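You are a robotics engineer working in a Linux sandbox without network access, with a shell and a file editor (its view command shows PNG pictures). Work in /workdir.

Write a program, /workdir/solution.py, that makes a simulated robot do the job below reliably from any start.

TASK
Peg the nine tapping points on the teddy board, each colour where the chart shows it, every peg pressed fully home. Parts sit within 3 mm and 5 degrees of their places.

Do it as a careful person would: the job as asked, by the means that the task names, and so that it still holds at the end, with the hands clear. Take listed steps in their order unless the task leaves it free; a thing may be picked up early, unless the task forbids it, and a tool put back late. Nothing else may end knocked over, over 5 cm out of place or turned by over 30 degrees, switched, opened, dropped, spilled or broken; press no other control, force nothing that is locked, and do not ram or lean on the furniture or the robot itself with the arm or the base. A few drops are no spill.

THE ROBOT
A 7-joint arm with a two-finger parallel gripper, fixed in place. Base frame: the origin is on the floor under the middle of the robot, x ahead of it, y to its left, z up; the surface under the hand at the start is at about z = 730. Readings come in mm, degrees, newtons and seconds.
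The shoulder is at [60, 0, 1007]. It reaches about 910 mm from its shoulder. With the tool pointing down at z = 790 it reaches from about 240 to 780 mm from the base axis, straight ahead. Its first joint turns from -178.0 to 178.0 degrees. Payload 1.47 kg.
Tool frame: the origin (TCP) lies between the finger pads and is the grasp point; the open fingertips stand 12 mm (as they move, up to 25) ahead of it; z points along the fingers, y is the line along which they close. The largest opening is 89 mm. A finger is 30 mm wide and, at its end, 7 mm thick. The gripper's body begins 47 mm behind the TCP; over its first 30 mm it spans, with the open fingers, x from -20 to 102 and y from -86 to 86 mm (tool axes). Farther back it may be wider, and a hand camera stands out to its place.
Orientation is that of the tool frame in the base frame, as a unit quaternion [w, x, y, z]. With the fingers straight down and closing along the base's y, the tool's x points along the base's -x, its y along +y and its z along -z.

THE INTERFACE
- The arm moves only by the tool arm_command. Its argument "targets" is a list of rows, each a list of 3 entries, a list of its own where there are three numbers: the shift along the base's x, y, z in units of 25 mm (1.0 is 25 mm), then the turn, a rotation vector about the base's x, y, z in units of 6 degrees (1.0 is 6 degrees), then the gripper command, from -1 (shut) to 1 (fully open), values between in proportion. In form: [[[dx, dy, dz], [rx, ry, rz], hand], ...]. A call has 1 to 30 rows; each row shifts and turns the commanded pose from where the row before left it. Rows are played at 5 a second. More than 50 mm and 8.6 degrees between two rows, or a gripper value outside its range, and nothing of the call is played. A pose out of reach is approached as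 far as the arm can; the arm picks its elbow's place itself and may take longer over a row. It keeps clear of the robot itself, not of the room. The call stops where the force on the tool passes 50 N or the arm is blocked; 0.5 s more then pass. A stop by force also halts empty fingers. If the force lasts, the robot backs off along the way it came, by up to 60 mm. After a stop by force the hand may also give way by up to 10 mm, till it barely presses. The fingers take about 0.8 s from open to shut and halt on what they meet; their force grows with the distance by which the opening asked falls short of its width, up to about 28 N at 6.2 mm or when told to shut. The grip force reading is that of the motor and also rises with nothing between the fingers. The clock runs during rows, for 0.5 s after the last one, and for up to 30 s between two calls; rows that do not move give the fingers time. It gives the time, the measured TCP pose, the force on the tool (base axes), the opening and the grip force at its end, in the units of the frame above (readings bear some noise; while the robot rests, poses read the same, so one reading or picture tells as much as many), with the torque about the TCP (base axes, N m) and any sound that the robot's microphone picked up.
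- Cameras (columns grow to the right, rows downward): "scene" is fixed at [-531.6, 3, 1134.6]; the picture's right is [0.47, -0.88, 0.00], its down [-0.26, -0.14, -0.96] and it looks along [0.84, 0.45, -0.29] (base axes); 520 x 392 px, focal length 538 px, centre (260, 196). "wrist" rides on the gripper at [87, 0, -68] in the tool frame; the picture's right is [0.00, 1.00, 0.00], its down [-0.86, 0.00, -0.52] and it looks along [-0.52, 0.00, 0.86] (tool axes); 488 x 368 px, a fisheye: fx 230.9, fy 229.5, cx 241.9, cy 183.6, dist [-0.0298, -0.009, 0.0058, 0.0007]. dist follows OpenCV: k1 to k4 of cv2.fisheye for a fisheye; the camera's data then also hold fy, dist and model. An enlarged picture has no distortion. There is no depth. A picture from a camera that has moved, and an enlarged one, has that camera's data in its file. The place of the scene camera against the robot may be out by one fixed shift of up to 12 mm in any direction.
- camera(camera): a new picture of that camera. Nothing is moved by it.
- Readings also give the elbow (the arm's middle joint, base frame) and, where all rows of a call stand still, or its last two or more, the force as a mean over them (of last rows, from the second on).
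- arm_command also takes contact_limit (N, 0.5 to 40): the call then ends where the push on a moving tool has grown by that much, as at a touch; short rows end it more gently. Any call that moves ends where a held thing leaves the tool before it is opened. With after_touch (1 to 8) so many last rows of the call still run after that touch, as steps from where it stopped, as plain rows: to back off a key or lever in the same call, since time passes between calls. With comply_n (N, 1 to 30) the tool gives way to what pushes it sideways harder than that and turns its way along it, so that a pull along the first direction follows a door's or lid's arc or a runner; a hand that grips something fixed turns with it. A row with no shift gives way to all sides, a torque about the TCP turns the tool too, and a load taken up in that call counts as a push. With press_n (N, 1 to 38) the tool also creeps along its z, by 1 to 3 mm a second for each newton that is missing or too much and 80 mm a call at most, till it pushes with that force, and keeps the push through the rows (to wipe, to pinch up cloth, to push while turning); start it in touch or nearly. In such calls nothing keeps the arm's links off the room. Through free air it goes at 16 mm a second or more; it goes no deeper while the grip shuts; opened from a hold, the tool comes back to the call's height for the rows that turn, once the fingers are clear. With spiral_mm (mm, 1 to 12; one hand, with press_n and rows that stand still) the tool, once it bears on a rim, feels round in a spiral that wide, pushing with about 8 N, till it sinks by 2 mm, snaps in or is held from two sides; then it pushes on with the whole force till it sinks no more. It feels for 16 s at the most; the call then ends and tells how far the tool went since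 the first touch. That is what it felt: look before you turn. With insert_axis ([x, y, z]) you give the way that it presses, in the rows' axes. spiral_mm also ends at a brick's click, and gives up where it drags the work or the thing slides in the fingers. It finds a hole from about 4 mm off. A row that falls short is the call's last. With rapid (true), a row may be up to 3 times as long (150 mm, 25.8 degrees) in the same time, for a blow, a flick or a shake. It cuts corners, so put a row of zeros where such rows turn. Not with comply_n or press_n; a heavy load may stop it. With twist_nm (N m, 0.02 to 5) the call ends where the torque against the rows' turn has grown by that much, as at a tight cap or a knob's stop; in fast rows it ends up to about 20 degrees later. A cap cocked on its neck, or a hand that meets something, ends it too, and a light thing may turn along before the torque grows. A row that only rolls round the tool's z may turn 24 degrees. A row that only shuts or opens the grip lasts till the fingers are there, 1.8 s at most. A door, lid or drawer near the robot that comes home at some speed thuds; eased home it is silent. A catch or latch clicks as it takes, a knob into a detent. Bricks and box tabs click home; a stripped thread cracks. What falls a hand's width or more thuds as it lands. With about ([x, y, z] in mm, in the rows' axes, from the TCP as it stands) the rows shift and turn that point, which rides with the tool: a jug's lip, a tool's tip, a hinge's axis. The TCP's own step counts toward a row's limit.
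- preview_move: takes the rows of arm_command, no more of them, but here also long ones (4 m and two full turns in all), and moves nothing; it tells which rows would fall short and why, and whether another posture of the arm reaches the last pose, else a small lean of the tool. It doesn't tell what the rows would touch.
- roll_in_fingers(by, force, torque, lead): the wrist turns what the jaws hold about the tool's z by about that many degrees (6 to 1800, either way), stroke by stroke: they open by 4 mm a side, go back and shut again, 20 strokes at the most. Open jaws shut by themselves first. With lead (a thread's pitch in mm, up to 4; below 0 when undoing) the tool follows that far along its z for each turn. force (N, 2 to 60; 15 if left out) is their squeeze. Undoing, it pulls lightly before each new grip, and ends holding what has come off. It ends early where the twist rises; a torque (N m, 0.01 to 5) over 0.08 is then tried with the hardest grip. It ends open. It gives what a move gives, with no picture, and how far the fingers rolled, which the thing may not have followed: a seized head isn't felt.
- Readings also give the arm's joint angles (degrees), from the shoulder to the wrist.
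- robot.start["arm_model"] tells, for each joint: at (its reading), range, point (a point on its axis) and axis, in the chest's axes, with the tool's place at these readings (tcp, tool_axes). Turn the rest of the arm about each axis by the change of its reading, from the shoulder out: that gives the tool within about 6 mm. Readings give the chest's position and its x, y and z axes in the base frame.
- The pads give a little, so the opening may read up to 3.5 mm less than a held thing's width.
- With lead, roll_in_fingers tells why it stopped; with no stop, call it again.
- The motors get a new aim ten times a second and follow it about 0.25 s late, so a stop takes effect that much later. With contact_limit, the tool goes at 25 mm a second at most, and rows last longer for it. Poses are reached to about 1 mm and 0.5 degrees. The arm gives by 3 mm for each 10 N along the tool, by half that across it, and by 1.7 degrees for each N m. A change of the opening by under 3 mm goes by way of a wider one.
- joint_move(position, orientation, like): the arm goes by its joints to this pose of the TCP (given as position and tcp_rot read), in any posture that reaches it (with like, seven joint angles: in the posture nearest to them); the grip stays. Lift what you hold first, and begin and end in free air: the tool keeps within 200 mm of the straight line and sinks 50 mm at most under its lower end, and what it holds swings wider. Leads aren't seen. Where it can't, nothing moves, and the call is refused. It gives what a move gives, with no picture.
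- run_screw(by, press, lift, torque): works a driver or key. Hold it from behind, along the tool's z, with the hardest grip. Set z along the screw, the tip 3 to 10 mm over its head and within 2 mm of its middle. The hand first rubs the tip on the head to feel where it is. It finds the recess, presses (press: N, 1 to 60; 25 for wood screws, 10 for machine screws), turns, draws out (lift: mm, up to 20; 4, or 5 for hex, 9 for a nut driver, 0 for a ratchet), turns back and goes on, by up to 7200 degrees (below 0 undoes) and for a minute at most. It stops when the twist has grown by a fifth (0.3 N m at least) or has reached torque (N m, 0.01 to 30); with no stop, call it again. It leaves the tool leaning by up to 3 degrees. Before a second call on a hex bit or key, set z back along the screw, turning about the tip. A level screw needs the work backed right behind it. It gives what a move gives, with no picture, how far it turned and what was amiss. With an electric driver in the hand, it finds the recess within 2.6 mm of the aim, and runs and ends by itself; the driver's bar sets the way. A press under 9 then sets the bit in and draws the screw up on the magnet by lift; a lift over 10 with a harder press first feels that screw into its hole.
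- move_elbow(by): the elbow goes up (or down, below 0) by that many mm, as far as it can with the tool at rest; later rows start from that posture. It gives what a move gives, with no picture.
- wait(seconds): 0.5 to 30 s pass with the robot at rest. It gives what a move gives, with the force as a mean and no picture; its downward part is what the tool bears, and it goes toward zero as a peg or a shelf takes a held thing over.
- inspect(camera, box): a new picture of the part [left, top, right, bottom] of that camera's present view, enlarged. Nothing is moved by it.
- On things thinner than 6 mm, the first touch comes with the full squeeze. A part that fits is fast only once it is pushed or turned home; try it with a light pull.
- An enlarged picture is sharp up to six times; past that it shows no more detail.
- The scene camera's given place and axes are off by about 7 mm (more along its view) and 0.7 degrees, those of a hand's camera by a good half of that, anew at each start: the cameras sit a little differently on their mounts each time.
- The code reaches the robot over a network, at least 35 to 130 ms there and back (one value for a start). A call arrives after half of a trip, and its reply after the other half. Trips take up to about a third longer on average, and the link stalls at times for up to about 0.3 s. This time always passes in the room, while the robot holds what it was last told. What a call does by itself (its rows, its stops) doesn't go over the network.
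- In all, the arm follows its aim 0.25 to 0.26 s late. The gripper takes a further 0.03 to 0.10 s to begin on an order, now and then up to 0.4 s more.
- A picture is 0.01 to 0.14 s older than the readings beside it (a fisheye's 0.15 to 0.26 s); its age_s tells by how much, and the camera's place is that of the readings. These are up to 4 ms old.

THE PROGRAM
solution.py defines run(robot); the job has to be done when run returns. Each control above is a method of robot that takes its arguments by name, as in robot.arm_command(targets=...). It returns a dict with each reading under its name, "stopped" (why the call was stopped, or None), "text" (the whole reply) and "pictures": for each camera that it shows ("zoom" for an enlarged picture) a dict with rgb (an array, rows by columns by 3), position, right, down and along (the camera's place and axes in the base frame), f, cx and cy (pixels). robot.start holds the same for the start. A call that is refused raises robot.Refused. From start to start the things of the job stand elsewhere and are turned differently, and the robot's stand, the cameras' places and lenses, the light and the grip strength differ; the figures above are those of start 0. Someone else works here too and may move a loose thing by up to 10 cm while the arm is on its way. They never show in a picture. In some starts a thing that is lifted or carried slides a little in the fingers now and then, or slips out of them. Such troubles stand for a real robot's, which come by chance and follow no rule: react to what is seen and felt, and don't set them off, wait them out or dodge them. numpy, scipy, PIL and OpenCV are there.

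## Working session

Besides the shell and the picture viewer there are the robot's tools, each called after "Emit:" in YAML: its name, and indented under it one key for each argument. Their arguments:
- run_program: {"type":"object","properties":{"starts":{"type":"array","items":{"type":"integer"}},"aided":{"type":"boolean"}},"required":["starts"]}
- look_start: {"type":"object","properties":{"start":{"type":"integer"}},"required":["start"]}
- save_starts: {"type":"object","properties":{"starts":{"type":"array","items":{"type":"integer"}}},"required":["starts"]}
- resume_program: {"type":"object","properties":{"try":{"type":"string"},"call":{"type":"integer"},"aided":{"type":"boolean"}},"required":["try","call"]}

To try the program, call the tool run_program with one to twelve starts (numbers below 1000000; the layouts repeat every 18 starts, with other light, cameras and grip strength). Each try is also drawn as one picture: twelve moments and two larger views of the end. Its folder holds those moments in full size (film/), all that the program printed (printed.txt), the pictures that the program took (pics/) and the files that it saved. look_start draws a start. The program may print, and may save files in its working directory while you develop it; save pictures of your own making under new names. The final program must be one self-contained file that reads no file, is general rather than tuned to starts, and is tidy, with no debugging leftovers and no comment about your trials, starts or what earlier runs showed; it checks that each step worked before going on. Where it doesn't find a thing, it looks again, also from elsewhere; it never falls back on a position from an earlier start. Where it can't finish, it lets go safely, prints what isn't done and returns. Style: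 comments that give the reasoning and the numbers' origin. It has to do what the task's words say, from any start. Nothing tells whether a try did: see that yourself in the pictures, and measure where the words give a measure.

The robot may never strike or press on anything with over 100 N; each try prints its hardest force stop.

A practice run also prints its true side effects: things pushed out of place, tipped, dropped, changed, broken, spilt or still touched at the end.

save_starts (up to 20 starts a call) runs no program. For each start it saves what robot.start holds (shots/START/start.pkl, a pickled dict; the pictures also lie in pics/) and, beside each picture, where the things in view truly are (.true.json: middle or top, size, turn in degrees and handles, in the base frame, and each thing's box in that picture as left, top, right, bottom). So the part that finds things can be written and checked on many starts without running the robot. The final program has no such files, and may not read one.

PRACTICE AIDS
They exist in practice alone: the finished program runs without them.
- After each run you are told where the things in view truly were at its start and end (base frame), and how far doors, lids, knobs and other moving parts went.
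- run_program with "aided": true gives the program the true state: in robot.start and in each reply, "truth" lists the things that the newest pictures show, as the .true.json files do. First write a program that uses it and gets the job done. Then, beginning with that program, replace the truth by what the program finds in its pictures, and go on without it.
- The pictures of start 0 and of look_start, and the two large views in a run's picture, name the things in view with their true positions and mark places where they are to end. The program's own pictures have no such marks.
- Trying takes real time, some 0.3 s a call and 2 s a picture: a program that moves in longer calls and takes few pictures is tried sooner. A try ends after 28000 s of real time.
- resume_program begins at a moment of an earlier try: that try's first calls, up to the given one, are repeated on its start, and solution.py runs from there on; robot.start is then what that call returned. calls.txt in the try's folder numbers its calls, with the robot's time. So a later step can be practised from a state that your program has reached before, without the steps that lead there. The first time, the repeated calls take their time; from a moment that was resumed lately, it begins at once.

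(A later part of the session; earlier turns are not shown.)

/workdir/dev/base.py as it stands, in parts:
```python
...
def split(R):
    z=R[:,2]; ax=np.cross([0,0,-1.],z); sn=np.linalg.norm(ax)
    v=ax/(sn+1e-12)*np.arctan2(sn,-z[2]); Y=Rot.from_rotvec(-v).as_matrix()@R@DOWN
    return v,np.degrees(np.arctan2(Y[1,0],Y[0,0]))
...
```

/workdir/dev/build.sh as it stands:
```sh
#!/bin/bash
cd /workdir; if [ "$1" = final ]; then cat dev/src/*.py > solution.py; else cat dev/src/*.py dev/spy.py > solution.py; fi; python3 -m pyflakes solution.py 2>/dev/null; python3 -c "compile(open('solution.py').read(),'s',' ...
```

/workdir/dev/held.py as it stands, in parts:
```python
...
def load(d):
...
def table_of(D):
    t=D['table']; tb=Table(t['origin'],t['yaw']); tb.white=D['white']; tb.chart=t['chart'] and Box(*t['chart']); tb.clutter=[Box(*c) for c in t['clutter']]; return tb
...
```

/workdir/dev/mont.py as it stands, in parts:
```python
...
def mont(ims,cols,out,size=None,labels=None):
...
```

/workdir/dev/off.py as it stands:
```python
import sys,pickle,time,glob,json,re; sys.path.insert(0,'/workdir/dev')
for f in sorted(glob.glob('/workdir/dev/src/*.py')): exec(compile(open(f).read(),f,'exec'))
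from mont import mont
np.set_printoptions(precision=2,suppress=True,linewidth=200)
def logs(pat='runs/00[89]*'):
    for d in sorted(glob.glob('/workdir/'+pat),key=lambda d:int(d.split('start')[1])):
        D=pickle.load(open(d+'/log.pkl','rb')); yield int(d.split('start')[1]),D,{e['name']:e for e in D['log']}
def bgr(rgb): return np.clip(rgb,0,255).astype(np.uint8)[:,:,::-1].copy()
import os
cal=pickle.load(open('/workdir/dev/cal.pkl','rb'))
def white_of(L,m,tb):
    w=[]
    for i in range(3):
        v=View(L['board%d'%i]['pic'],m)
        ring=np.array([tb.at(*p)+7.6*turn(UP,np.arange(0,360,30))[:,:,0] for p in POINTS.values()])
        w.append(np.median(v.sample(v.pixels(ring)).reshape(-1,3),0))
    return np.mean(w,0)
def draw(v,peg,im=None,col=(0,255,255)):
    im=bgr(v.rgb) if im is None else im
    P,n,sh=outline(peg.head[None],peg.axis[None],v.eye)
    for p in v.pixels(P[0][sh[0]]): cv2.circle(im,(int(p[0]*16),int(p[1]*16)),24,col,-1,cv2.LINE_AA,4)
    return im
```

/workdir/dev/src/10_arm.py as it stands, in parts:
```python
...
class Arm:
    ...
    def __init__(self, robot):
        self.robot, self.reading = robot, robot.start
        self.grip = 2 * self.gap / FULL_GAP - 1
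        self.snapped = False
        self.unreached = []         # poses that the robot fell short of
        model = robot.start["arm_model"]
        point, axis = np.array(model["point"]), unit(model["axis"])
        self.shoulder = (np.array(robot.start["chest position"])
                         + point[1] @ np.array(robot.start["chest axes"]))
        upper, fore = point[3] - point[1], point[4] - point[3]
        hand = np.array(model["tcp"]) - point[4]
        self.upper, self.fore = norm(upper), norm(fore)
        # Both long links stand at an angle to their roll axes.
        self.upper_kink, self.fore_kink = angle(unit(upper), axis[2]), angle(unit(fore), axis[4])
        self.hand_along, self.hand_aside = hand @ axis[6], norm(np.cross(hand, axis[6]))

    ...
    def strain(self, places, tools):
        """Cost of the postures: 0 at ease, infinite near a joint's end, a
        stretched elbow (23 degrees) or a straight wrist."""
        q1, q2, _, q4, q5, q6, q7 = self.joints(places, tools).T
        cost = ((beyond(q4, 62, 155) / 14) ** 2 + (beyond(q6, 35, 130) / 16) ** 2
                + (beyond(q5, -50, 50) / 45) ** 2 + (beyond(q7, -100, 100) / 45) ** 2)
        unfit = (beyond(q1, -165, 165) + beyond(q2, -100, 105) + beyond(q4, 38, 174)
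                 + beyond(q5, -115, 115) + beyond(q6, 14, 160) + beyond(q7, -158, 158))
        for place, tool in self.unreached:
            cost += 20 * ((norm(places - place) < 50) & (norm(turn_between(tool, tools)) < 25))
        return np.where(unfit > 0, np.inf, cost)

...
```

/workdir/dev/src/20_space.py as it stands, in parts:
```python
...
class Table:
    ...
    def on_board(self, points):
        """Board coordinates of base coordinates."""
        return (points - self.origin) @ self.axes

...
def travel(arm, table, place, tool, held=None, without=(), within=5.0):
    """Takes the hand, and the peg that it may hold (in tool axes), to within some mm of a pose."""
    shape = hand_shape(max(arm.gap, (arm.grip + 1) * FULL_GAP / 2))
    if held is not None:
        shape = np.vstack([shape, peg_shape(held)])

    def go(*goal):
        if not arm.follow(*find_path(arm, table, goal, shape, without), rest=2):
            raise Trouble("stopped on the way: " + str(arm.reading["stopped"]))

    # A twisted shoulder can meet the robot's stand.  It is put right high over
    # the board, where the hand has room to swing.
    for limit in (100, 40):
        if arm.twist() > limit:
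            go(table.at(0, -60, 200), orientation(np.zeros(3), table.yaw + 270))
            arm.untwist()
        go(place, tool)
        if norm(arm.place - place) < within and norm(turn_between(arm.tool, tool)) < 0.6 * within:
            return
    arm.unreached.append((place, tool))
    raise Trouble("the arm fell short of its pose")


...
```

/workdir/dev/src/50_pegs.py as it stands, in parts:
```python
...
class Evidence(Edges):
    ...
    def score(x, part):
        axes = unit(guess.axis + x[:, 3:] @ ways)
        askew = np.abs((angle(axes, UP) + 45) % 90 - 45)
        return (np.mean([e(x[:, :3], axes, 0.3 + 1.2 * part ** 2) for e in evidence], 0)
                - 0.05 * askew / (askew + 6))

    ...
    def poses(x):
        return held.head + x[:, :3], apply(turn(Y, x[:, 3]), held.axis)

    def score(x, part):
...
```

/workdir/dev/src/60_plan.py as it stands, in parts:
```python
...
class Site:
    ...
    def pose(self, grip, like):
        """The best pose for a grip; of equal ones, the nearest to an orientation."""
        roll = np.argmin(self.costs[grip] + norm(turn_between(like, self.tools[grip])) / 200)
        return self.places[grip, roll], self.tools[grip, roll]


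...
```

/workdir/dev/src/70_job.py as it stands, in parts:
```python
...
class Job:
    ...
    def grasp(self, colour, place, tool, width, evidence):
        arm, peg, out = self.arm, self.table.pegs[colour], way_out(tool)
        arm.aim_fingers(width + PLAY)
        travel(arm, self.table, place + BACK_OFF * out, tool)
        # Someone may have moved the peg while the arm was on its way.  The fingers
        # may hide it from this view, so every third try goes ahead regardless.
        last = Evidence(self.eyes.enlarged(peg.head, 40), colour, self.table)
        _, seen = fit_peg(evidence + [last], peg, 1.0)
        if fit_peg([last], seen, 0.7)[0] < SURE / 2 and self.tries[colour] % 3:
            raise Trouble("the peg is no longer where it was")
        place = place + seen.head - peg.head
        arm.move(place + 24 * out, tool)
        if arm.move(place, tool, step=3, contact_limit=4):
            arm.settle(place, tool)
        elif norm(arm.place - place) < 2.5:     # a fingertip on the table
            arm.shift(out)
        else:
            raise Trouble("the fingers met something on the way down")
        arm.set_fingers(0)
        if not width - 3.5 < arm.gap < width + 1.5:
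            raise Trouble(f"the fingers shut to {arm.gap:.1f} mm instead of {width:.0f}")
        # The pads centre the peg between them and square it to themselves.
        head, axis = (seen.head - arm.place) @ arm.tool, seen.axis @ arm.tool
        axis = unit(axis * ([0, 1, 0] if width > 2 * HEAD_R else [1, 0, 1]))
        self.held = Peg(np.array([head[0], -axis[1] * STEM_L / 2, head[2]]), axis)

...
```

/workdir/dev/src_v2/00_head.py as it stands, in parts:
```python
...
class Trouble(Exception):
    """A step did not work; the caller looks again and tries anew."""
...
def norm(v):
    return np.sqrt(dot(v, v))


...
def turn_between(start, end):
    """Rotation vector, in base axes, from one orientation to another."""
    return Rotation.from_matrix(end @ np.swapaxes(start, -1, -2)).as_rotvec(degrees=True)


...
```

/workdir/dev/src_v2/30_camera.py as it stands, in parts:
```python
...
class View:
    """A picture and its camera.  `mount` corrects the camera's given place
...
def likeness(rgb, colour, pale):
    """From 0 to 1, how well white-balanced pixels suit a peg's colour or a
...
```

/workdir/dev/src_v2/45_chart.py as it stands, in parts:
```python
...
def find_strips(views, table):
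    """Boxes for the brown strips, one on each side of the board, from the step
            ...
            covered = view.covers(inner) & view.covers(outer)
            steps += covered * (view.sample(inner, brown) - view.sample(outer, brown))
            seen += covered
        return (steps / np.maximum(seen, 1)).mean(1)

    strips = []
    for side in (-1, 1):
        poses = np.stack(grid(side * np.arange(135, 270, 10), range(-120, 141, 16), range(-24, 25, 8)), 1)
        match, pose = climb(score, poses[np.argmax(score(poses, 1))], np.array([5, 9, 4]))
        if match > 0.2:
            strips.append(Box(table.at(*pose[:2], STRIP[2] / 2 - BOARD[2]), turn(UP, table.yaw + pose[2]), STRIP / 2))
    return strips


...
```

Emit:
run_program:
  starts: [11,13,14,16,17,1]
  aided: true

```text
start 11: the program ran to its end; ended at 610 s after 390 calls; force stops 0; side effects: none; picture: runs/012_start11/film.png
truly, at the start (base frame, mm): teddy board middle [350.0, 560.0, 743.0], turned 0.0 degrees; red peg middle [508.0, 406.0, 748.0], turned -149.0 degrees; orange peg middle [186.0, 401.0, 748.0], turned 160.0 degrees; yellow peg middle [567.0, 509.0, 748.0], turned -132.0 degrees; green peg middle [216.0, 740.0, 748.0], turned 62.0 degrees; blue peg middle [126.0, 644.0, 748.0], turned -139.0 degrees; purple peg middle [575.0, 617.0, 739.0], turned -91.0 degrees; pink peg middle [597.0, 599.0, 748.0], turned -108.0 degrees; white peg middle [126.0, 389.0, 748.0], turned 166.0 degrees; black peg middle [221.0, 542.0, 739.0], turned 90.0 degrees; peg strip middle [178.0, 580.0, 740.0], turned 0.0 degrees
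truly, at the end (base frame, mm): teddy board middle [350.0, 560.0, 743.0], turned 0.0 degrees; red peg middle [263.0, 510.0, 761.0], turned -156.0 degrees; orange peg middle [350.0, 672.0, 761.0], turned -89.0 degrees; yellow peg middle [325.0, 643.0, 761.0], turned -117.0 degrees; green peg middle [407.0, 622.0, 761.0], turned 59.0 degrees; blue peg middle [313.0, 599.0, 761.0], turned -147.0 degrees; purple peg middle [350.0, 585.0, 761.0], turned -116.0 degrees; pink peg middle [350.0, 549.0, 761.0], turned -56.0 degrees; white peg middle [317.0, 520.0, 761.0], turned 160.0 degrees; black peg middle [397.0, 486.0, 761.0], turned 101.0 degrees; peg strip middle [518.0, 586.0, 740.0], turned 0.0 degrees; peg strip middle [178.0, 580.0, 740.0], turned 0.0 degrees; flashcards middle [665.0, 495.0, 738.0], turned 6.0 degrees; pocket pad middle [670.0, 600.0, 739.0], turned 180.0 degrees; balm tin middle [675.0, 685.0, 739.0], turned 0.0 degrees; points chart middle [406.0, 889.0, 863.0], turned -5.0 degrees
truly, parts that move: mailer left inner wall turns from 90 (shut) to 0 (open) degrees: 0 at the start, 0 to 0 on the way, 0 at the end; mailer left wall top turns from 90 (shut) to 0 (open) degrees: 0 at the start, 0 to 0 on the way, 0 at the end; mailer left front ear turns from 90 (shut) to 0 (open) degrees: -0 at the start, -0 to -0 on the way, -0 at the end
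all nine pegs are home
t=610 calls=390 cpu=45 tries 111113113

start 13: the program ran to its end; ended at 533 s after 323 calls; force stops 0; side effects: none; picture: runs/012_start13/film.png
truly, at the start (base frame, mm): teddy board middle [400.0, 460.0, 743.0], turned 0.0 degrees; red peg middle [563.0, 300.0, 748.0], turned 167.0 degrees; orange peg middle [274.0, 474.0, 747.0], turned -16.0 degrees; yellow peg middle [612.0, 527.0, 748.0], turned -110.0 degrees; green peg middle [179.0, 355.0, 748.0], turned -149.0 degrees; blue peg middle [324.0, 272.0, 748.0], turned -75.0 degrees; purple peg middle [649.0, 381.0, 748.0], turned 162.0 degrees; pink peg middle [555.0, 611.0, 748.0], turned 46.0 degrees; white peg middle [191.0, 436.0, 748.0], turned -50.0 degrees; black peg middle [231.0, 321.0, 748.0], turned 153.0 degrees; peg strip middle [238.0, 480.0, 740.0], turned -1.0 degrees
truly, at the end (base frame, mm): teddy board middle [400.0, 458.0, 743.0], turned 0.0 degrees; red peg middle [313.0, 409.0, 761.0], turned 171.0 degrees; orange peg middle [401.0, 570.0, 761.0], turned -57.0 degrees; yellow peg middle [376.0, 542.0, 761.0], turned -117.0 degrees; green peg middle [458.0, 520.0, 761.0], turned -148.0 degrees; blue peg middle [364.0, 498.0, 761.0], turned -78.0 degrees; purple peg middle [401.0, 483.0, 761.0], turned -178.0 degrees; pink peg middle [400.0, 447.0, 761.0], turned 71.0 degrees; white peg middle [367.0, 419.0, 761.0], turned -54.0 degrees; black peg middle [447.0, 384.0, 761.0], turned 148.0 degrees; peg strip middle [238.0, 480.0, 740.0], turned -1.0 degrees; peg strip middle [572.0, 480.0, 740.0], turned 0.0 degrees; flashcards middle [715.0, 395.0, 738.0], turned 6.0 degrees; points chart middle [426.0, 778.0, 863.0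], turned -11.0 degrees; pocket pad middle [720.0, 500.0, 739.0], turned 180.0 degrees
truly, parts that move: mailer left inner wall turns from 90 (shut) to 0 (open) degrees: 0 at the start, 0 to 0 on the way, 0 at the end; mailer left wall top turns from 90 (shut) to 0 (open) degrees: 0 at the start, 0 to 0 on the way, 0 at the end; mailer left front ear turns from 90 (shut) to 0 (open) degrees: -0 at the start, -0 to -0 on the way, -0 at the end; mailer left outer wall turns from 90 (shut) to 0 (open) degrees: 0 at the start, 0 to 0 on the way, 0 at the end; mailer left back ear turns from 90 (shut) to 0 (open) degrees: 0 at the start, 0 to 0 on the way, 0 at the end
all nine pegs are home
t=533 calls=323 cpu=43 tries 111111111

start 14: the program ran to its end; ended at 558 s after 342 calls; force stops 0; side effects: none; picture: runs/012_start14/film.png
truly, at the start (base frame, mm): teddy board middle [300.0, 510.0, 743.0], turned 0.0 degrees; red peg middle [558.0, 657.0, 748.0], turned 111.0 degrees; orange peg middle [110.0, 716.0, 748.0], turned -4.0 degrees; yellow peg middle [497.0, 369.0, 748.0], turned -84.0 degrees; green peg middle [82.0, 529.0, 739.0], turned -89.0 degrees; blue peg middle [123.0, 343.0, 748.0], turned -22.0 degrees; purple peg middle [462.0, 703.0, 748.0], turned 69.0 degrees; pink peg middle [433.0, 329.0, 748.0], turned 83.0 degrees; white peg middle [88.0, 572.0, 748.0], turned 152.0 degrees; black peg middle [138.0, 670.0, 748.0], turned 131.0 degrees; peg strip middle [134.0, 525.0, 740.0], turned 3.0 degrees
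truly, at the end (base frame, mm): teddy board middle [300.0, 509.0, 743.0], turned 0.0 degrees; red peg middle [213.0, 459.0, 761.0], turned 80.0 degrees; orange peg middle [300.0, 621.0, 761.0], turned 5.0 degrees; yellow peg middle [275.0, 592.0, 761.0], turned -75.0 degrees; green peg middle [358.0, 572.0, 761.0], turned -66.0 degrees; blue peg middle [264.0, 549.0, 761.0], turned -22.0 degrees; purple peg middle [300.0, 534.0, 761.0], turned -48.0 degrees; pink peg middle [300.0, 498.0, 761.0], turned 95.0 degrees; white peg middle [268.0, 469.0, 761.0], turned 159.0 degrees; black peg middle [347.0, 436.0, 761.0], turned 127.0 degrees; peg strip middle [134.0, 525.0, 740.0], turned 3.0 degrees; peg strip middle [472.0, 530.0, 740.0], turned 0.0 degrees; points chart middle [353.0, 839.0, 863.0], turned -2.0 degrees; flashcards middle [615.0, 445.0, 738.0], turned 6.0 degrees; pocket pad middle [620.0, 550.0, 739.0], turned 180.0 degrees; balm tin middle [625.0, 635.0, 739.0], turned 0.0 degrees
truly, parts that move: mailer left inner wall turns from 90 (shut) to 0 (open) degrees: 0 at the start, 0 to 0 on the way, 0 at the end; mailer left wall top turns from 90 (shut) to 0 (open) degrees: 0 at the start, 0 to 0 on the way, 0 at the end; mailer left front ear turns from 90 (shut) to 0 (open) degrees: -0 at the start, -0 to -0 on the way, -0 at the end; mailer left outer wall turns from 90 (shut) to 0 (open) degrees: 0 at the start, 0 to 0 on the way, 0 at the end; mailer left back ear turns from 90 (shut) to 0 (open) degrees: 0 at the start, 0 to 0 on the way, 0 at the end; mailer left lid wing turns from 90 (shut) to 0 (open) degrees: 0 at the start, 0 to 0 on the way, 0 at the end
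all nine pegs are home
t=558 calls=342 cpu=45 tries 111211111

start 16: the program ran to its end; ended at 552 s after 350 calls; force stops 0; side effects: none; picture: runs/012_start16/film.png
truly, at the start (base frame, mm): teddy board middle [350.0, 460.0, 743.0], turned 0.0 degrees; red peg middle [586.0, 358.0, 748.0], turned -114.0 degrees; orange peg middle [189.0, 341.0, 748.0], turned 34.0 degrees; yellow peg middle [581.0, 510.0, 748.0], turned 103.0 degrees; green peg middle [414.0, 652.0, 748.0], turned -92.0 degrees; blue peg middle [209.0, 460.0, 748.0], turned 170.0 degrees; purple peg middle [485.0, 644.0, 748.0], turned 85.0 degrees; pink peg middle [513.0, 314.0, 748.0], turned -175.0 degrees; white peg middle [94.0, 564.0, 738.0], turned -109.0 degrees; black peg middle [157.0, 291.0, 748.0], turned -108.0 degrees; peg strip middle [178.0, 480.0, 740.0], turned 0.0 degrees
truly, at the end (base frame, mm): teddy board middle [350.0, 460.0, 743.0], turned 0.0 degrees; red peg middle [263.0, 410.0, 761.0], turned -115.0 degrees; orange peg middle [350.0, 572.0, 761.0], turned 42.0 degrees; yellow peg middle [325.0, 543.0, 761.0], turned 103.0 degrees; green peg middle [407.0, 522.0, 761.0], turned -104.0 degrees; blue peg middle [313.0, 499.0, 761.0], turned 173.0 degrees; purple peg middle [350.0, 485.0, 761.0], turned 72.0 degrees; pink peg middle [350.0, 449.0, 761.0], turned 178.0 degrees; white peg middle [317.0, 420.0, 761.0], turned -101.0 degrees; black peg middle [397.0, 386.0, 761.0], turned -107.0 degrees; peg strip middle [178.0, 480.0, 740.0], turned 0.0 degrees; peg strip middle [522.0, 480.0, 740.0], turned 0.0 degrees; flashcards middle [665.0, 395.0, 738.0], turned 6.0 degrees; pocket pad middle [670.0, 500.0, 739.0], turned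 180.0 degrees
truly, parts that move: mailer left inner wall turns from 90 (shut) to 0 (open) degrees: 0 at the start, 0 to 0 on the way, 0 at the end; mailer left outer wall turns from 90 (shut) to 0 (open) degrees: 0 at the start, 0 to 0 on the way, 0 at the end; mailer left wall top turns from 90 (shut) to 0 (open) degrees: 0 at the start, 0 to 0 on the way, 0 at the end; mailer left front ear turns from 90 (shut) to 0 (open) degrees: -0 at the start, -0 to -0 on the way, -0 at the end; mailer left back ear turns from 90 (shut) to 0 (open) degrees: 0 at the start, 0 to 0 on the way, 0 at the end
all nine pegs are home
t=552 calls=350 cpu=41 tries 111111131

start 17: the program ran to its end; ended at 591 s after 377 calls; force stops 0; side effects: none; picture: runs/012_start17/film.png
truly, at the start (base frame, mm): teddy board middle [350.0, 460.0, 743.0], turned 0.0 degrees; red peg middle [601.0, 535.0, 748.0], turned 26.0 degrees; orange peg middle [137.0, 574.0, 748.0], turned -23.0 degrees; yellow peg middle [485.0, 528.0, 748.0], turned 123.0 degrees; green peg middle [326.0, 283.0, 748.0], turned 167.0 degrees; blue peg middle [215.0, 456.0, 748.0], turned -154.0 degrees; purple peg middle [486.0, 466.0, 748.0], turned -116.0 degrees; pink peg middle [590.0, 506.0, 739.0], turned -82.0 degrees; white peg middle [192.0, 300.0, 748.0], turned -127.0 degrees; black peg middle [122.0, 635.0, 748.0], turned 123.0 degrees; peg strip middle [530.0, 490.0, 740.0], turned 2.0 degrees; flashcards middle [665.0, 395.0, 738.0], turned 6.0 degrees
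truly, at the end (base frame, mm): teddy board middle [350.0, 460.0, 743.0], turned 0.0 degrees; red peg middle [263.0, 410.0, 761.0], turned 7.0 degrees; orange peg middle [350.0, 572.0, 761.0], turned -30.0 degrees; yellow peg middle [325.0, 543.0, 761.0], turned 127.0 degrees; green peg middle [407.0, 522.0, 761.0], turned 176.0 degrees; blue peg middle [313.0, 499.0, 761.0], turned -161.0 degrees; purple peg middle [350.0, 485.0, 761.0], turned -113.0 degrees; pink peg middle [350.0, 449.0, 761.0], turned 144.0 degrees; white peg middle [317.0, 420.0, 761.0], turned -132.0 degrees; black peg middle [397.0, 386.0, 761.0], turned 144.0 degrees; peg strip middle [178.0, 480.0, 740.0], turned 0.0 degrees; peg strip middle [530.0, 490.0, 740.0], turned 2.0 degrees; flashcards middle [665.0, 395.0, 738.0], turned 6.0 degrees; points chart middle [395.0, 777.0, 863.0], turned 8.0 degrees; pocket pad middle [670.0, 500.0, 739.0], turned -180.0 degrees
truly, parts that move: mailer left inner wall turns from 90 (shut) to 0 (open) degrees: 0 at the start, 0 to 0 on the way, 0 at the end; mailer left front ear turns from 90 (shut) to 0 (open) degrees: -0 at the start, -0 to -0 on the way, -0 at the end; mailer left wall top turns from 90 (shut) to 0 (open) degrees: 0 at the start, 0 to 0 on the way, 0 at the end; mailer left outer wall turns from 90 (shut) to 0 (open) degrees: 0 at the start, 0 to 0 on the way, 0 at the end; mailer left back ear turns from 90 (shut) to 0 (open) degrees: 0 at the start, 0 to 0 on the way, 0 at the end
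black: the peg slipped out
all nine pegs are home
t=591 calls=377 cpu=46 tries 111111313

start 1: the program ran to its end; ended at 556 s after 340 calls; force stops 0; side effects: none; picture: runs/012_start1/film.png
truly, at the start (base frame, mm): teddy board middle [710.0, 100.0, 743.0], turned -90.0 degrees; red peg middle [632.0, -157.0, 748.0], turned -97.0 degrees; orange peg middle [548.0, 286.0, 748.0], turned 36.0 degrees; yellow peg middle [702.0, -44.0, 753.0], turned -172.0 degrees; green peg middle [578.0, 245.0, 748.0], turned 112.0 degrees; blue peg middle [654.0, 237.0, 748.0], turned -15.0 degrees; purple peg middle [597.0, -47.0, 748.0], turned 72.0 degrees; pink peg middle [546.0, -55.0, 748.0], turned -129.0 degrees; white peg middle [649.0, 325.0, 748.0], turned -138.0 degrees; black peg middle [860.0, 242.0, 748.0], turned -95.0 degrees
truly, at the end (base frame, mm): teddy board middle [710.0, 100.0, 743.0], turned -90.0 degrees; red peg middle [660.0, 187.0, 761.0], turned -94.0 degrees; orange peg middle [822.0, 100.0, 761.0], turned -75.0 degrees; yellow peg middle [793.0, 125.0, 761.0], turned 119.0 degrees; green peg middle [772.0, 43.0, 761.0], turned 159.0 degrees; blue peg middle [654.0, 237.0, 748.0], turned -15.0 degrees; purple peg middle [735.0, 100.0, 761.0], turned 69.0 degrees; pink peg middle [699.0, 100.0, 761.0], turned -128.0 degrees; white peg middle [670.0, 133.0, 761.0], turned -145.0 degrees; black peg middle [636.0, 54.0, 761.0], turned -154.0 degrees; peg strip middle [730.0, -72.0, 740.0], turned -90.0 degrees; peg strip middle [732.0, 273.0, 740.0], turned -90.0 degrees; flashcards middle [645.0, -215.0, 738.0], turned -84.0 degrees; pocket pad middle [750.0, -220.0, 739.0], turned 90.0 degrees; points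 chart middle [1003.0, 91.0, 863.0], turned -86.0 degrees; balm tin middle [835.0, -225.0, 739.0], turned -90.0 degrees
truly, parts that move: mailer left inner wall turns from 90 (shut) to 0 (open) degrees: 0 at the start, 0 to 0 on the way, 0 at the end; mailer left wall top turns from 90 (shut) to 0 (open) degrees: 0 at the start, 0 to 0 on the way, 0 at the end; mailer left front ear turns from 90 (shut) to 0 (open) degrees: -0 at the start, -0 to -0 on the way, -0 at the end
blue: the fingers met something on the way down
blue: the fingers met something on the way down
blue: the fingers met something on the way down
blue: the fingers met something on the way down
blue: the fingers met something on the way down
blue: the fingers met something on the way down
blue: the fingers met something on the way down
blue: the fingers met something on the way down
not done: blue
t=556 calls=340 cpu=40 tries 111181111
```

```bash
cd /workdir; grep -n '= prepare' runs/012_start1/log.txt | cut -c1-900; grep -n -m1 -A32 'peg_in blue' runs/012_start1/log.txt | cut -c1-260; cat > dev/t24.py <<'EOF'
exec(open('/workdir/dev/held.py').read().split("if __name__")[0])
for d in sorted(glob.glob('/workdir/'+sys.argv[1])):
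    D=load(d); tb=table_of(D); T={}
    for p in D['pics']:
        for t in p['reading'].get('truth',[]): T[t['name']+str(np.round(np.array(t['centre'])/30))]=t
    print(d)
    for b in tb.clutter:
        t=min((t for t in T.values() if 'peg' not in t['name'].split()[-1]),key=lambda t:norm((np.array(t['centre'])-b.middle)[:2]))
        print('  ',t['name'],tb.on_board(b.middle).round(1),'err',((b.middle-t['centre'])@tb.axes).round(1),'yaw %.1f'%np.degrees(np.arctan2(b.axes[1,0],b.axes[0,0])),t.get('turn',t.get('yaw')),(2*b.half).round(0),t.get('size'))
EOF
python3 dev/t24.py 'runs/012*'
```

```text
52:= prepare ([710.4, 100.5, 756.9], 270.1, [-1.5, 5.1, -1.2, 0.3, 0.5, -0.2], 5, {'red': 'err [0.3, 0.1, -0.2] tilt 0.0/0', 'orange': 'err [0.0, -0.1, 0.6] tilt 0.2/0', 'yellow': 'err [0.7, 1.0, 2.4] tilt 0.1/3', 'green': 'err [0.2, 0.7, -0.4] tilt 0.1/0', 'blue': 'err [-0.0, 0.8, -0.5] tilt 0.2/0', 'purple': 'err [0.6, 0.3, 0.1] tilt 0.1/0', 'pink': 'err [0.2, -0.4, -0.3] tilt 0.1/0', 'white': 'err [0.4, 2.1, -2.0] tilt 0.1/0', 'black': 'err [0.3, 1.3, -1.1] tilt 0.7/0'})
245:peg_in blue cpu 25
246-locate blue cpu 25
247-   #150 t265 7 [-103.1, 151.8, 35.2]  -> [662.9, 202.4, 857.6] F [0.0, 0.51, 0.15] gap 24.9  
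248-   #151 inspect 
249-   #152 t270 19 [-20.4, 1.6, -10.8]  -> [643.3, 203.2, 847.9] F [-0.07, 0.02, 0.12] gap 24.9  
250-   #153 inspect 
251-  ~ possible_pegs ('blue', [(0.29, [-137.3, -55.5, -1.7], 0)])
252-= locate ('blue', [-137.3, -55.5, -1.7], 'err [0.7, 0.7, 0.2] tilt 0.0/0')
253-  ~ plan ('blue', 0.2, True)
254-grasp blue cpu 26
255-   #154 t273 7 [13.8, 34.8, -28.9]  -> [657.6, 237.8, 819.3] F [0.32, 0.07, 0.47] gap 25.7  
256-   #155 inspect 
257-  ~ fit blue 3 0.31 [0.0, -0.1, -0.0] 0.1
258-  ~ fit blue 1 0.35 [0.2, -0.1, 0.1] 1.4
259-   #156 t274 3 [-0.4, 0.1, -21.3]  -> [656.8, 238.1, 798.3] F [-0.6, 0.8, 0.1] gap 25.7  
260-   #157 t277 10 [0.4, -0.2, -24.3] {'contact_limit': 4} -> [657.4, 238.0, 776.7] F [-0.3, -0.8, 1.5] gap 25.7 stopped in row 10: the force on the tool changed by as much as w 
261-TROUBLE in grasp the fingers met something on the way down
262-TROUBLE in peg_in the fingers met something on the way down
263-recover blue cpu 26
264-let_go blue cpu 26
265-   #158 t279 5 [-0.0, 0.0, 18.0]  -> [657.9, 238.2, 794.7] F [0.7, -0.5, 0.0] gap 25.7  
266-   #159 t280 3 [0.0, 0.0, 29.2]  -> [657.8, 237.8, 824.0] F [0.9, 0.8, 1.0] gap 25.7  
267-  ~ plan ('purple', 0.1, True)
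268-peg_in purple cpu 26
269-locate purple cpu 26
270-   #160 t282 9 [-68.1, -284.5, 29.7]  -> [590.5, -46.6, 853.1] F [-0.36, -0.4, -0.06] gap 25.7  
271-   #161 inspect 
272-   #162 t285 9 [-93.8, -49.0, -42.0]  -> [495.6, -95.8, 810.9] F [-0.26, -0.07, -0.02] gap 25.7  
273-   #163 inspect 
274-  ~ possible_pegs ('purple', [(0.25, [146.6, -112.9, -2.1], 0)])
275-= locate ('purple', [146.6, -112.9, -2.1], 'err [0.7, 0.8, -0.1] tilt 0.2/0')
276-  ~ plan ('purple', 0.1, True)
277-grasp purple cpu 27
/workdir/runs/012_start1
   peg strip [171.6  19.  -17. ] err [-0.9 -0.4 -0.1] yaw -89.5 -90.0 [ 44. 230.  20.] [44.0, 230.0, 20.0]
   pocket pad [317.1  41.5 -17. ] err [-3.5  2.4  0.9] yaw 90.0 90.0 [48. 46. 20.] [52.0, 52.0, 18.0]
   flashcards [311.3 -62.5 -17. ] err [-4.1  3.4  1.9] yaw 6.3 -84.0 [94. 66. 20.] [56.0, 86.0, 17.0]
   balm tin [322.2 126.5 -17. ] err [-3.5  2.4  0.9] yaw 90.0 -90.0 [54. 48. 20.] [48.0, 48.0, 18.0]
   mailer left inner wall [408.9 -40.7 -17. ] err [-12.5   7.4   8.9] yaw 90.0 None [ 68. 118.  20.] None
/workdir/runs/012_start11
   peg strip [-170.6   19.3  -17. ] err [ 1.9 -1.8  0. ] yaw 0.0 0.0 [ 44. 230.  20.] [44.0, 230.0, 20.0]
   peg strip [166.4  26.  -17. ] err [-1.1 -1.   0. ] yaw 0.1 0.0 [ 44. 230.  20.] [44.0, 230.0, 20.0]
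   balm tin [326.  125.9 -17. ] err [ 1.5 -0.1  1. ] yaw 90.0 0.0 [50. 54. 20.] [48.0, 48.0, 18.0]
   pocket pad [322.   42.9 -17. ] err [2.5 1.9 1. ] yaw 90.0 180.0 [48. 50. 20.] [52.0, 52.0, 18.0]
   mailer left inner wall [412.  -41.1 -17. ] err [-8.5  4.9  9. ] yaw 90.0 None [108.  62.  20.] None
   flashcards [315.7 -62.7 -17. ] err [1.2 1.3 2. ] yaw 6.3 6.0 [65. 93. 20.] [56.0, 86.0, 17.0]
/workdir/runs/012_start13
   peg strip [-160.8   19.7  -17. ] err [ 0.8 -0.5 -0.2] yaw -0.4 -1.0 [ 44. 230.  20.] [44.0, 230.0, 20.0]
   peg strip [172.2  20.5 -17. ] err [-0.2 -0.  -0.2] yaw -0.1 0.0 [ 44. 230.  20.] [44.0, 230.0, 20.0]
   balm tin [326.9 126.3 -17. ] err [1.6 0.7 0.8] yaw 90.0 0.0 [50. 52. 20.] [48.0, 48.0, 18.0]
   pocket pad [321.5  41.8 -17. ] err [1.1 1.2 0.8] yaw 45.0 180.0 [50. 48. 20.] [52.0, 52.0, 18.0]
   mailer left inner wall [410.  -35.6 -17. ] err [-11.4  10.6   8.8] yaw 90.0 None [114.  66.  20.] None
   flashcards [313.5 -63.3 -17. ] err [-2.   1.   1.8] yaw 6.3 6.0 [70. 94. 20.] [56.0, 86.0, 17.0]
/workdir/runs/012_start14
   peg strip [-164.7   16.7  -17. ] err [1.5 0.8 0.2] yaw 3.1 3.0 [ 44. 230.  20.] [44.0, 230.0, 20.0]
   peg strip [171.1  20.8 -17. ] err [-0.7 -0.2  0.2] yaw 0.1 0.0 [ 44. 230.  20.] [44.0, 230.0, 20.0]
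   balm tin [326.9 127.2 -17. ] err [2.2 1.1 1.2] yaw 90.0 0.0 [52. 52. 20.] [48.0, 48.0, 18.0]
   pocket pad [321.   42.1 -17. ] err [1.2 1.1 1.2] yaw 71.6 180.0 [50. 51. 20.] [52.0, 52.0, 18.0]
   mailer left inner wall [410.  -34.8 -17. ] err [-10.8  11.1   9.2] yaw 90.0 None [116.  66.  20.] None
   flashcards [313.4 -63.  -17. ] err [-1.4  0.9  2.2] yaw 5.7 6.0 [69. 94. 20.] [56.0, 86.0, 17.0]
/workdir/runs/012_start16
   peg strip [-170.9   18.8  -17. ] err [ 1.5 -1.5  0.1] yaw 0.4 0.0 [ 44. 230.  20.] [44.0, 230.0, 20.0]
   peg strip [172.   20.2 -17. ] err [ 0.4 -0.3  0.1] yaw -0.2 0.0 [ 44. 230.  20.] [44.0, 230.0, 20.0]
   balm tin [326.9 127.2 -17. ] err [2.4 1.6 1.1] yaw 90.0 0.0 [52. 52. 20.] [48.0, 48.0, 18.0]
   pocket pad [321.2  42.6 -17. ] err [1.6 2.  1.1] yaw 63.4 180.0 [49. 51. 20.] [52.0, 52.0, 18.0]
   mailer left inner wall [409.  -34.7 -17. ] err [-11.6  11.6   9.1] yaw 90.0 None [116.  68.  20.] None
   flashcards [313.4 -63.1 -17. ] err [-1.2  1.3  2.1] yaw 6.3 6.0 [69. 93. 20.] [56.0, 86.0, 17.0]
/workdir/runs/012_start17
   peg strip [-171.4   21.2  -17. ] err [-0.   0.8 -0. ] yaw 0.3 0.0 [ 44. 230.  20.] [44.0, 230.0, 20.0]
   peg strip [179.3  30.8 -17. ] err [-1.4  0.4 -0. ] yaw 2.3 2.0 [ 44. 230.  20.] [44.0, 230.0, 20.0]
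   balm tin [327. 127. -17.] err [1.3 1.6 1. ] yaw 90.0 0.0 [52. 52. 20.] [48.0, 48.0, 18.0]
   pocket pad [321.  43. -17.] err [0.3 2.6 1. ] yaw 90.0 -180.0 [48. 48. 20.] [52.0, 52.0, 18.0]
   mailer left inner wall [409. -35. -17.] err [-12.7  11.6   9. ] yaw 90.0 None [116.  68.  20.] None
   flashcards [313.4 -62.8 -17. ] err [-2.3  1.8  2. ] yaw 6.0 6.0 [69. 93. 20.] [56.0, 86.0, 17.0]
```

```bash
cd /workdir; cat > dev/t25.py <<'EOF'
exec(open('/workdir/dev/held.py').read().split("if __name__")[0])
def prep_views(D):
    L=D['L']; k=[i for i,l in enumerate(L) if l.startswith(('find_chart','survey','measure_board')) or 'possible_pegs' in l]
    ns=[];on=False
    for l in L:
        if l.startswith(('measure_board','survey')): on=True
        if l.startswith('find_chart'): on=False
        if 'possible_pegs' in l: break
        if on and 'inspect' in l: ns.append(int(re.match(r'   #(\d+)',l)[1]))
    return [View(D['P'][n]['pic'],D['mount']) for n in ns]
if __name__=='__main__':
    D=load('/workdir/runs/012_start1'); tb=table_of(D); V=prep_views(D); print(len(V),tb.white)
    ims=[]
    for v in V[:9]:
        b=likeness(cv2.GaussianBlur(v.rgb,(0,0),1)/tb.white,'strip',.6)
        ims+=[bgr(v.rgb),cv2.cvtColor((b*255).astype(np.uint8),cv2.COLOR_GRAY2BGR)]
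    mont(ims,6,'/workdir/dev/t.png',300)
EOF
python3 dev/t25.py
```

```text
15 [232.33 230.04 203.36]
```

View /workdir/dev/t.png

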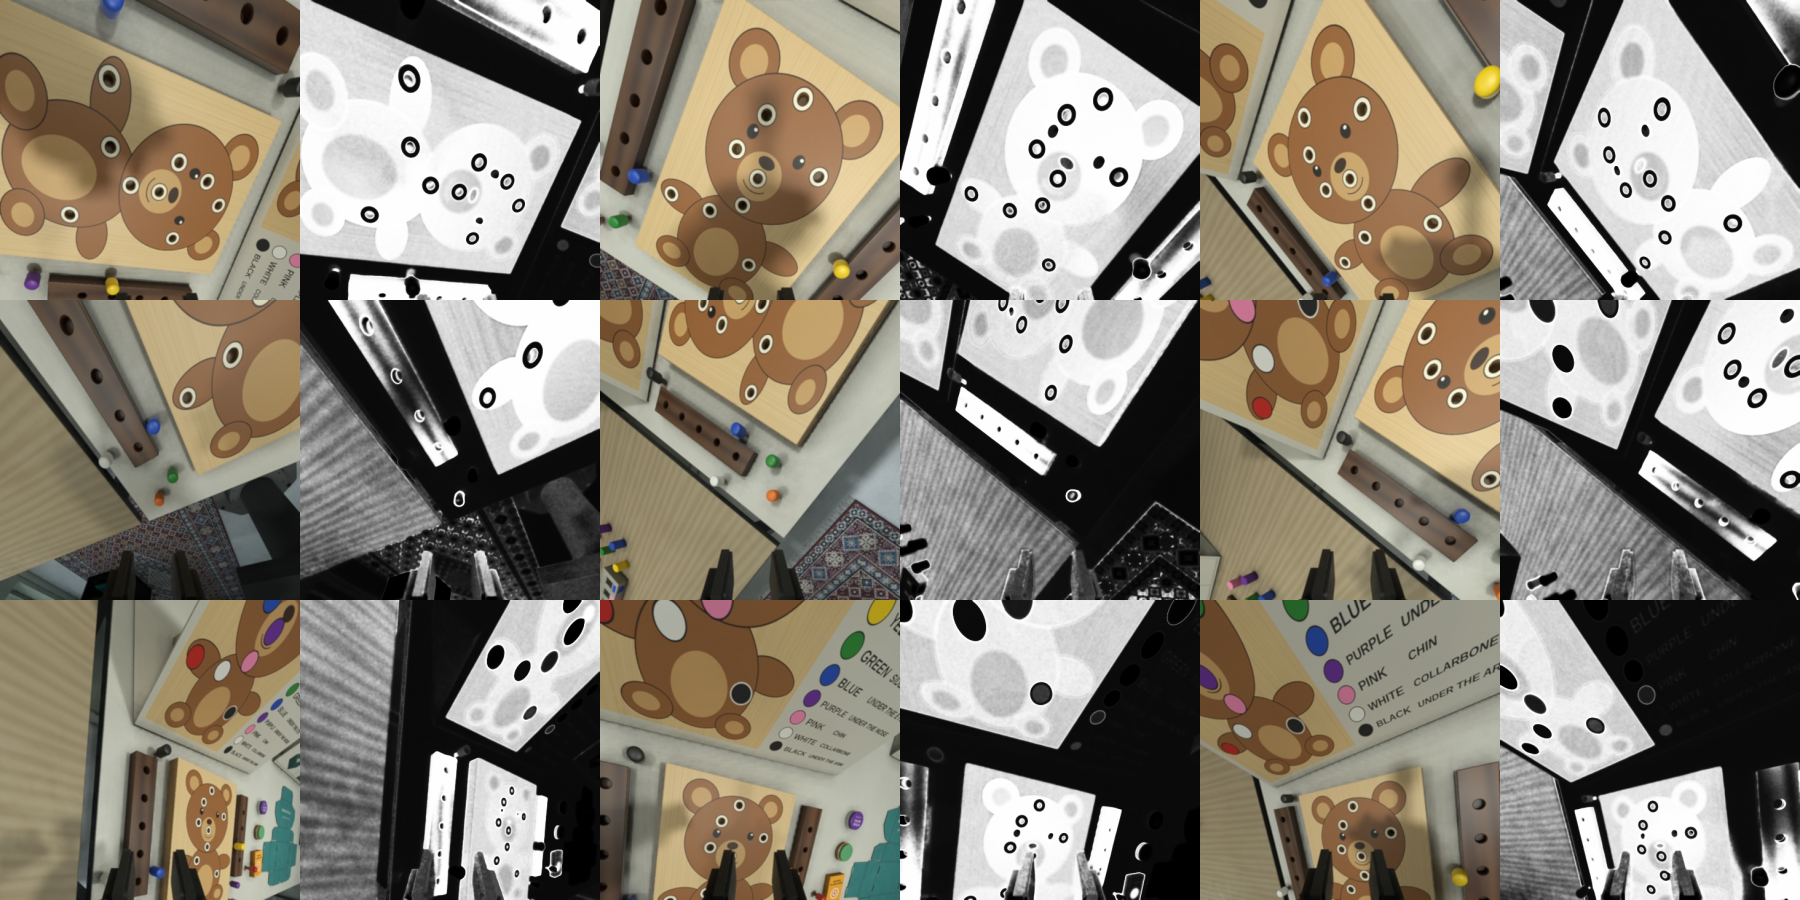

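```bash
cd /workdir; cat > dev/t26.py <<'EOF'
exec(open('/workdir/dev/t25.py').read().split("if __name__")[0].replace('.split("if ','.split("if __name__")[0])\n#',0) if False else open('/workdir/dev/held.py').read().split("if __name__")[0])
def prep_views(D):
    ns=[];on=False
    for l in D['L']:
        if l.startswith(('measure_board','survey')): on=True
        if l.startswith('find_chart'): on=False
        if 'possible_pegs' in l: break
        if on and 'inspect' in l: ns.append(int(re.match(r'   #(\d+)',l)[1]))
    return [View(D['P'][n]['pic'],D['mount']) for n in ns]
_c=climb
def climb(score,start,spread,**k):
    r=_c(score,start,spread,**k); print('     start',start,'%.2f'%score(start[None].astype(float),1)[0],'->','%.2f'%r[0],r[1].round(1),'| nominal', score(np.array([[np.sign(start[0])*172.,20,0]]),1).round(2),score(np.array([[np.sign(start[0])*172.,20,0]]),0).round(2)); return r
for d in sorted(glob.glob('/workdir/'+sys.argv[1])):
    D=load(d); tb=table_of(D); tb.clutter=[]; print(d); t=time.time(); S=find_strips(prep_views(D),tb); print('  ',[tb.on_board(s.middle).round(1) for s in S],round(time.time()-t,1))
EOF
OMP_NUM_THREADS=1 python3 dev/t26.py 'runs/01[12]*'
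```

```text
/workdir/runs/011_start0
     start [-175.   24.    0.] 0.74 -> 0.38 [-171.4   20.6    0. ] | nominal [0.77] [0.35]
     start [175.  24.   0.] 0.79 -> 0.37 [171.1  20.5   0.5] | nominal [0.83] [0.36]
   [array([-171.4,   20.6,  -17. ]), array([171.1,  20.5, -17. ])] 0.4
/workdir/runs/011_start3
     start [-175.   24.    0.] 0.64 -> 0.23 [-170.8   20.5    0.2] | nominal [0.65] [0.13]
     start [155.  24.   0.] 0.69 -> 0.27 [158.2  28.1  -0.7] | nominal [0.07] [-0.]
   [array([-170.8,   20.5,  -17. ]), array([158.2,  28.1, -17. ])] 0.4
/workdir/runs/011_start4
     start [-175.   24.    0.] 0.67 -> 0.29 [-171.8   19.5    0.2] | nominal [0.73] [0.28]
     start [175.  24.   0.] 0.80 -> 0.36 [171.8  21.3  -0.3] | nominal [0.82] [0.35]
   [array([-171.8,   19.5,  -17. ]), array([171.8,  21.3, -17. ])] 0.4
/workdir/runs/011_start9
     start [-175.   24.    0.] 0.78 -> 0.28 [-171.1   18.     0.2] | nominal [0.79] [0.21]
     start [175.  24.   0.] 0.80 -> 0.37 [172.1  20.4  -0. ] | nominal [0.85] [0.37]
   [array([-171.1,   18. ,  -17. ]), array([172.1,  20.4, -17. ])] 0.4
/workdir/runs/012_start1
     start [-175.   24.    0.] 0.67 -> 0.18 [-171.1   19.4    0.2] | nominal [0.7] [0.12]
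     start [175.  24.   0.] 0.68 -> 0.21 [171.6  19.    0.4] | nominal [0.72] [0.2]
   [array([171.6,  19. , -17. ])] 0.4
/workdir/runs/012_start11
     start [-175.   24.    0.] 0.75 -> 0.28 [-170.6   19.3    0. ] | nominal [0.77] [0.17]
     start [165.  24.   0.] 0.72 -> 0.25 [166.4  26.    0.1] | nominal [0.63] [0.06]
   [array([-170.6,   19.3,  -17. ]), array([166.4,  26. , -17. ])] 0.4
/workdir/runs/012_start13
     start [-165.   24.    0.] 0.69 -> 0.24 [-160.8   19.7   -0.3] | nominal [0.22] [0.06]
     start [175.  24.   0.] 0.70 -> 0.34 [172.2  20.5  -0. ] | nominal [0.74] [0.33]
   [array([-160.8,   19.7,  -17. ]), array([172.2,  20.5, -17. ])] 0.4
/workdir/runs/012_start14
     start [-165.    8.    0.] 0.69 -> 0.27 [-164.7   16.7    3.1] | nominal [0.57] [0.06]
     start [165.  24.   0.] 0.75 -> 0.36 [171.1  20.8   0.2] | nominal [0.8] [0.33]
   [array([-164.7,   16.7,  -17. ]), array([171.1,  20.8, -17. ])] 0.4
/workdir/runs/012_start16
     start [-175.   24.    0.] 0.74 -> 0.28 [-170.9   18.8    0.4] | nominal [0.75] [0.22]
     start [165.  24.   0.] 0.77 -> 0.32 [172.   20.2  -0.2] | nominal [0.8] [0.32]
   [array([-170.9,   18.8,  -17. ]), array([172. ,  20.2, -17. ])] 0.4
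/workdir/runs/012_start17
     start [-175.   24.    0.] 0.76 -> 0.32 [-171.4   21.2    0.3] | nominal [0.78] [0.27]
     start [175.  24.   0.] 0.73 -> 0.38 [179.3  30.8   2.3] | nominal [0.47] [0.01]
   [array([-171.4,   21.2,  -17. ]), array([179.3,  30.8, -17. ])] 0.4
```

```bash
cd /workdir; python3 - <<'EOF'
def sub(p,a,b):
    p='dev/src/'+p; s=open(p).read(); assert s.count(a)==1,(p,a,s.count(a)); open(p,'w').write(s.replace(a,b))
sub('45_chart.py','''        match, pose = climb(score, poses[np.argmax(score(poses, 1))], np.array([5, 9, 4]))
        if match > 0.2:
''','''        _, pose = climb(score, poses[np.argmax(score(poses, 1))], np.array([5, 9, 4]))
        if score(pose[None], 1)[0] > 0.3:       # a strip scores about 0.7
''')
sub('10_arm.py','''        self.unreached = []         # poses that the robot fell short of
''','''        self.missed = []            # poses that the robot failed to get to
''')
sub('10_arm.py','''        for place, tool in self.unreached:
            cost += 20 * ((norm(places - place) < 50) & (norm(turn_between(tool, tools)) < 25))
''','''        for place, tool in self.missed:         # so that the next try is a different one
            alike = np.abs(np.sum(tools * tool, 1))[:, 1:].min(1) > np.cos(np.radians(28))
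            cost += 6 * (alike & (norm(places - place) < 50))
''')
sub('20_space.py','arm.unreached.append','arm.missed.append')
sub('70_job.py','''        else:
            raise Trouble("the fingers met something on the way down")''','''        else:
            arm.missed.append((place, tool))
            raise Trouble("the fingers met something on the way down")''')
EOF
OMP_NUM_THREADS=1 python3 dev/held.py 'runs/01[12]*'; for s in 1 11 13 14 16 17; do echo start $s; grep -E 'fit_held|TROUBLE|joint_move|move_board|track_board|= enter \(False|set_aside|press_again' runs/012_start$s/log.txt | python3 -c "
import sys
for l in sys.stdin:
    if 'fit_held' in l:
        a=eval(l.split('fit_held')[1])
        if max(map(abs,a[2]))<2 and a[3]<4: continue
    print(l.rstrip()[:200])"; done
```

```text
011_start0 63 orange [ 2.  -1.3 -0.5] 0.6 True
011_start0 114 green [ 1.7 -1.6  0.2] 0.7 True
011_start0 141 blue [ 1.6 -2.  -0.7] 0.0 True
011_start0 194 pink [ 2.1 -1.2  0.5] -0.3 True
011_start0 248 black [ 1.4 -1.5  1.6] 0.2 True
012_start14 224 black [ 1.7 -1.7  0.1] -1.0 True
012_start16 289 white [-1.5  0.8 -0.8] -3.8 True
012_start17 124 yellow [ 2.8 -0.   0.2] 0.3 True
012_start17 206 purple [ 2.5 -0.2 -0.1] 0.5 True
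102
start 1
  ~ fit_held ([5.8, -0.0, 20.3], 22.6, [-2.2, -0.1, 1.2], 0.0)
TROUBLE in grasp the fingers met something on the way down
TROUBLE in peg_in the fingers met something on the way down
TROUBLE in grasp the fingers met something on the way down
TROUBLE in peg_in the fingers met something on the way down
TROUBLE in grasp the fingers met something on the way down
TROUBLE in peg_in the fingers met something on the way down
TROUBLE in grasp the fingers met something on the way down
TROUBLE in peg_in the fingers met something on the way down
  ~ fit_held ([9.2, -0.0, 20.0], 44.7, [0.6, 0.6, 2.7], 1.4)
TROUBLE in grasp the fingers met something on the way down
TROUBLE in peg_in the fingers met something on the way down
TROUBLE in grasp the fingers met something on the way down
TROUBLE in peg_in the fingers met something on the way down
TROUBLE in grasp the fingers met something on the way down
TROUBLE in peg_in the fingers met something on the way down
TROUBLE in grasp the fingers met something on the way down
TROUBLE in peg_in the fingers met something on the way down
start 11
   #6 joint_move [54.8, 15.3, 2.3, 101.5, 3.9, 57.8, -45.0]
press_again purple cpu 39
  ~ fit_held ([-9.5, 0.0, 22.1], 30.1, [-0.3, -0.4, 2.4], 1.7)
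press_again black cpu 44
start 13
start 14
   #6 joint_move [62.5, 8.3, -0.6, 108.2, 0.2, 63.7, -28.2]
press_again green cpu 44
start 16
press_again white cpu 40
start 17
TROUBLE in hover the peg slipped out
TROUBLE in insert the peg slipped out
TROUBLE in peg_in the peg slipped out
press_again black cpu 42
press_again pink cpu 45
```

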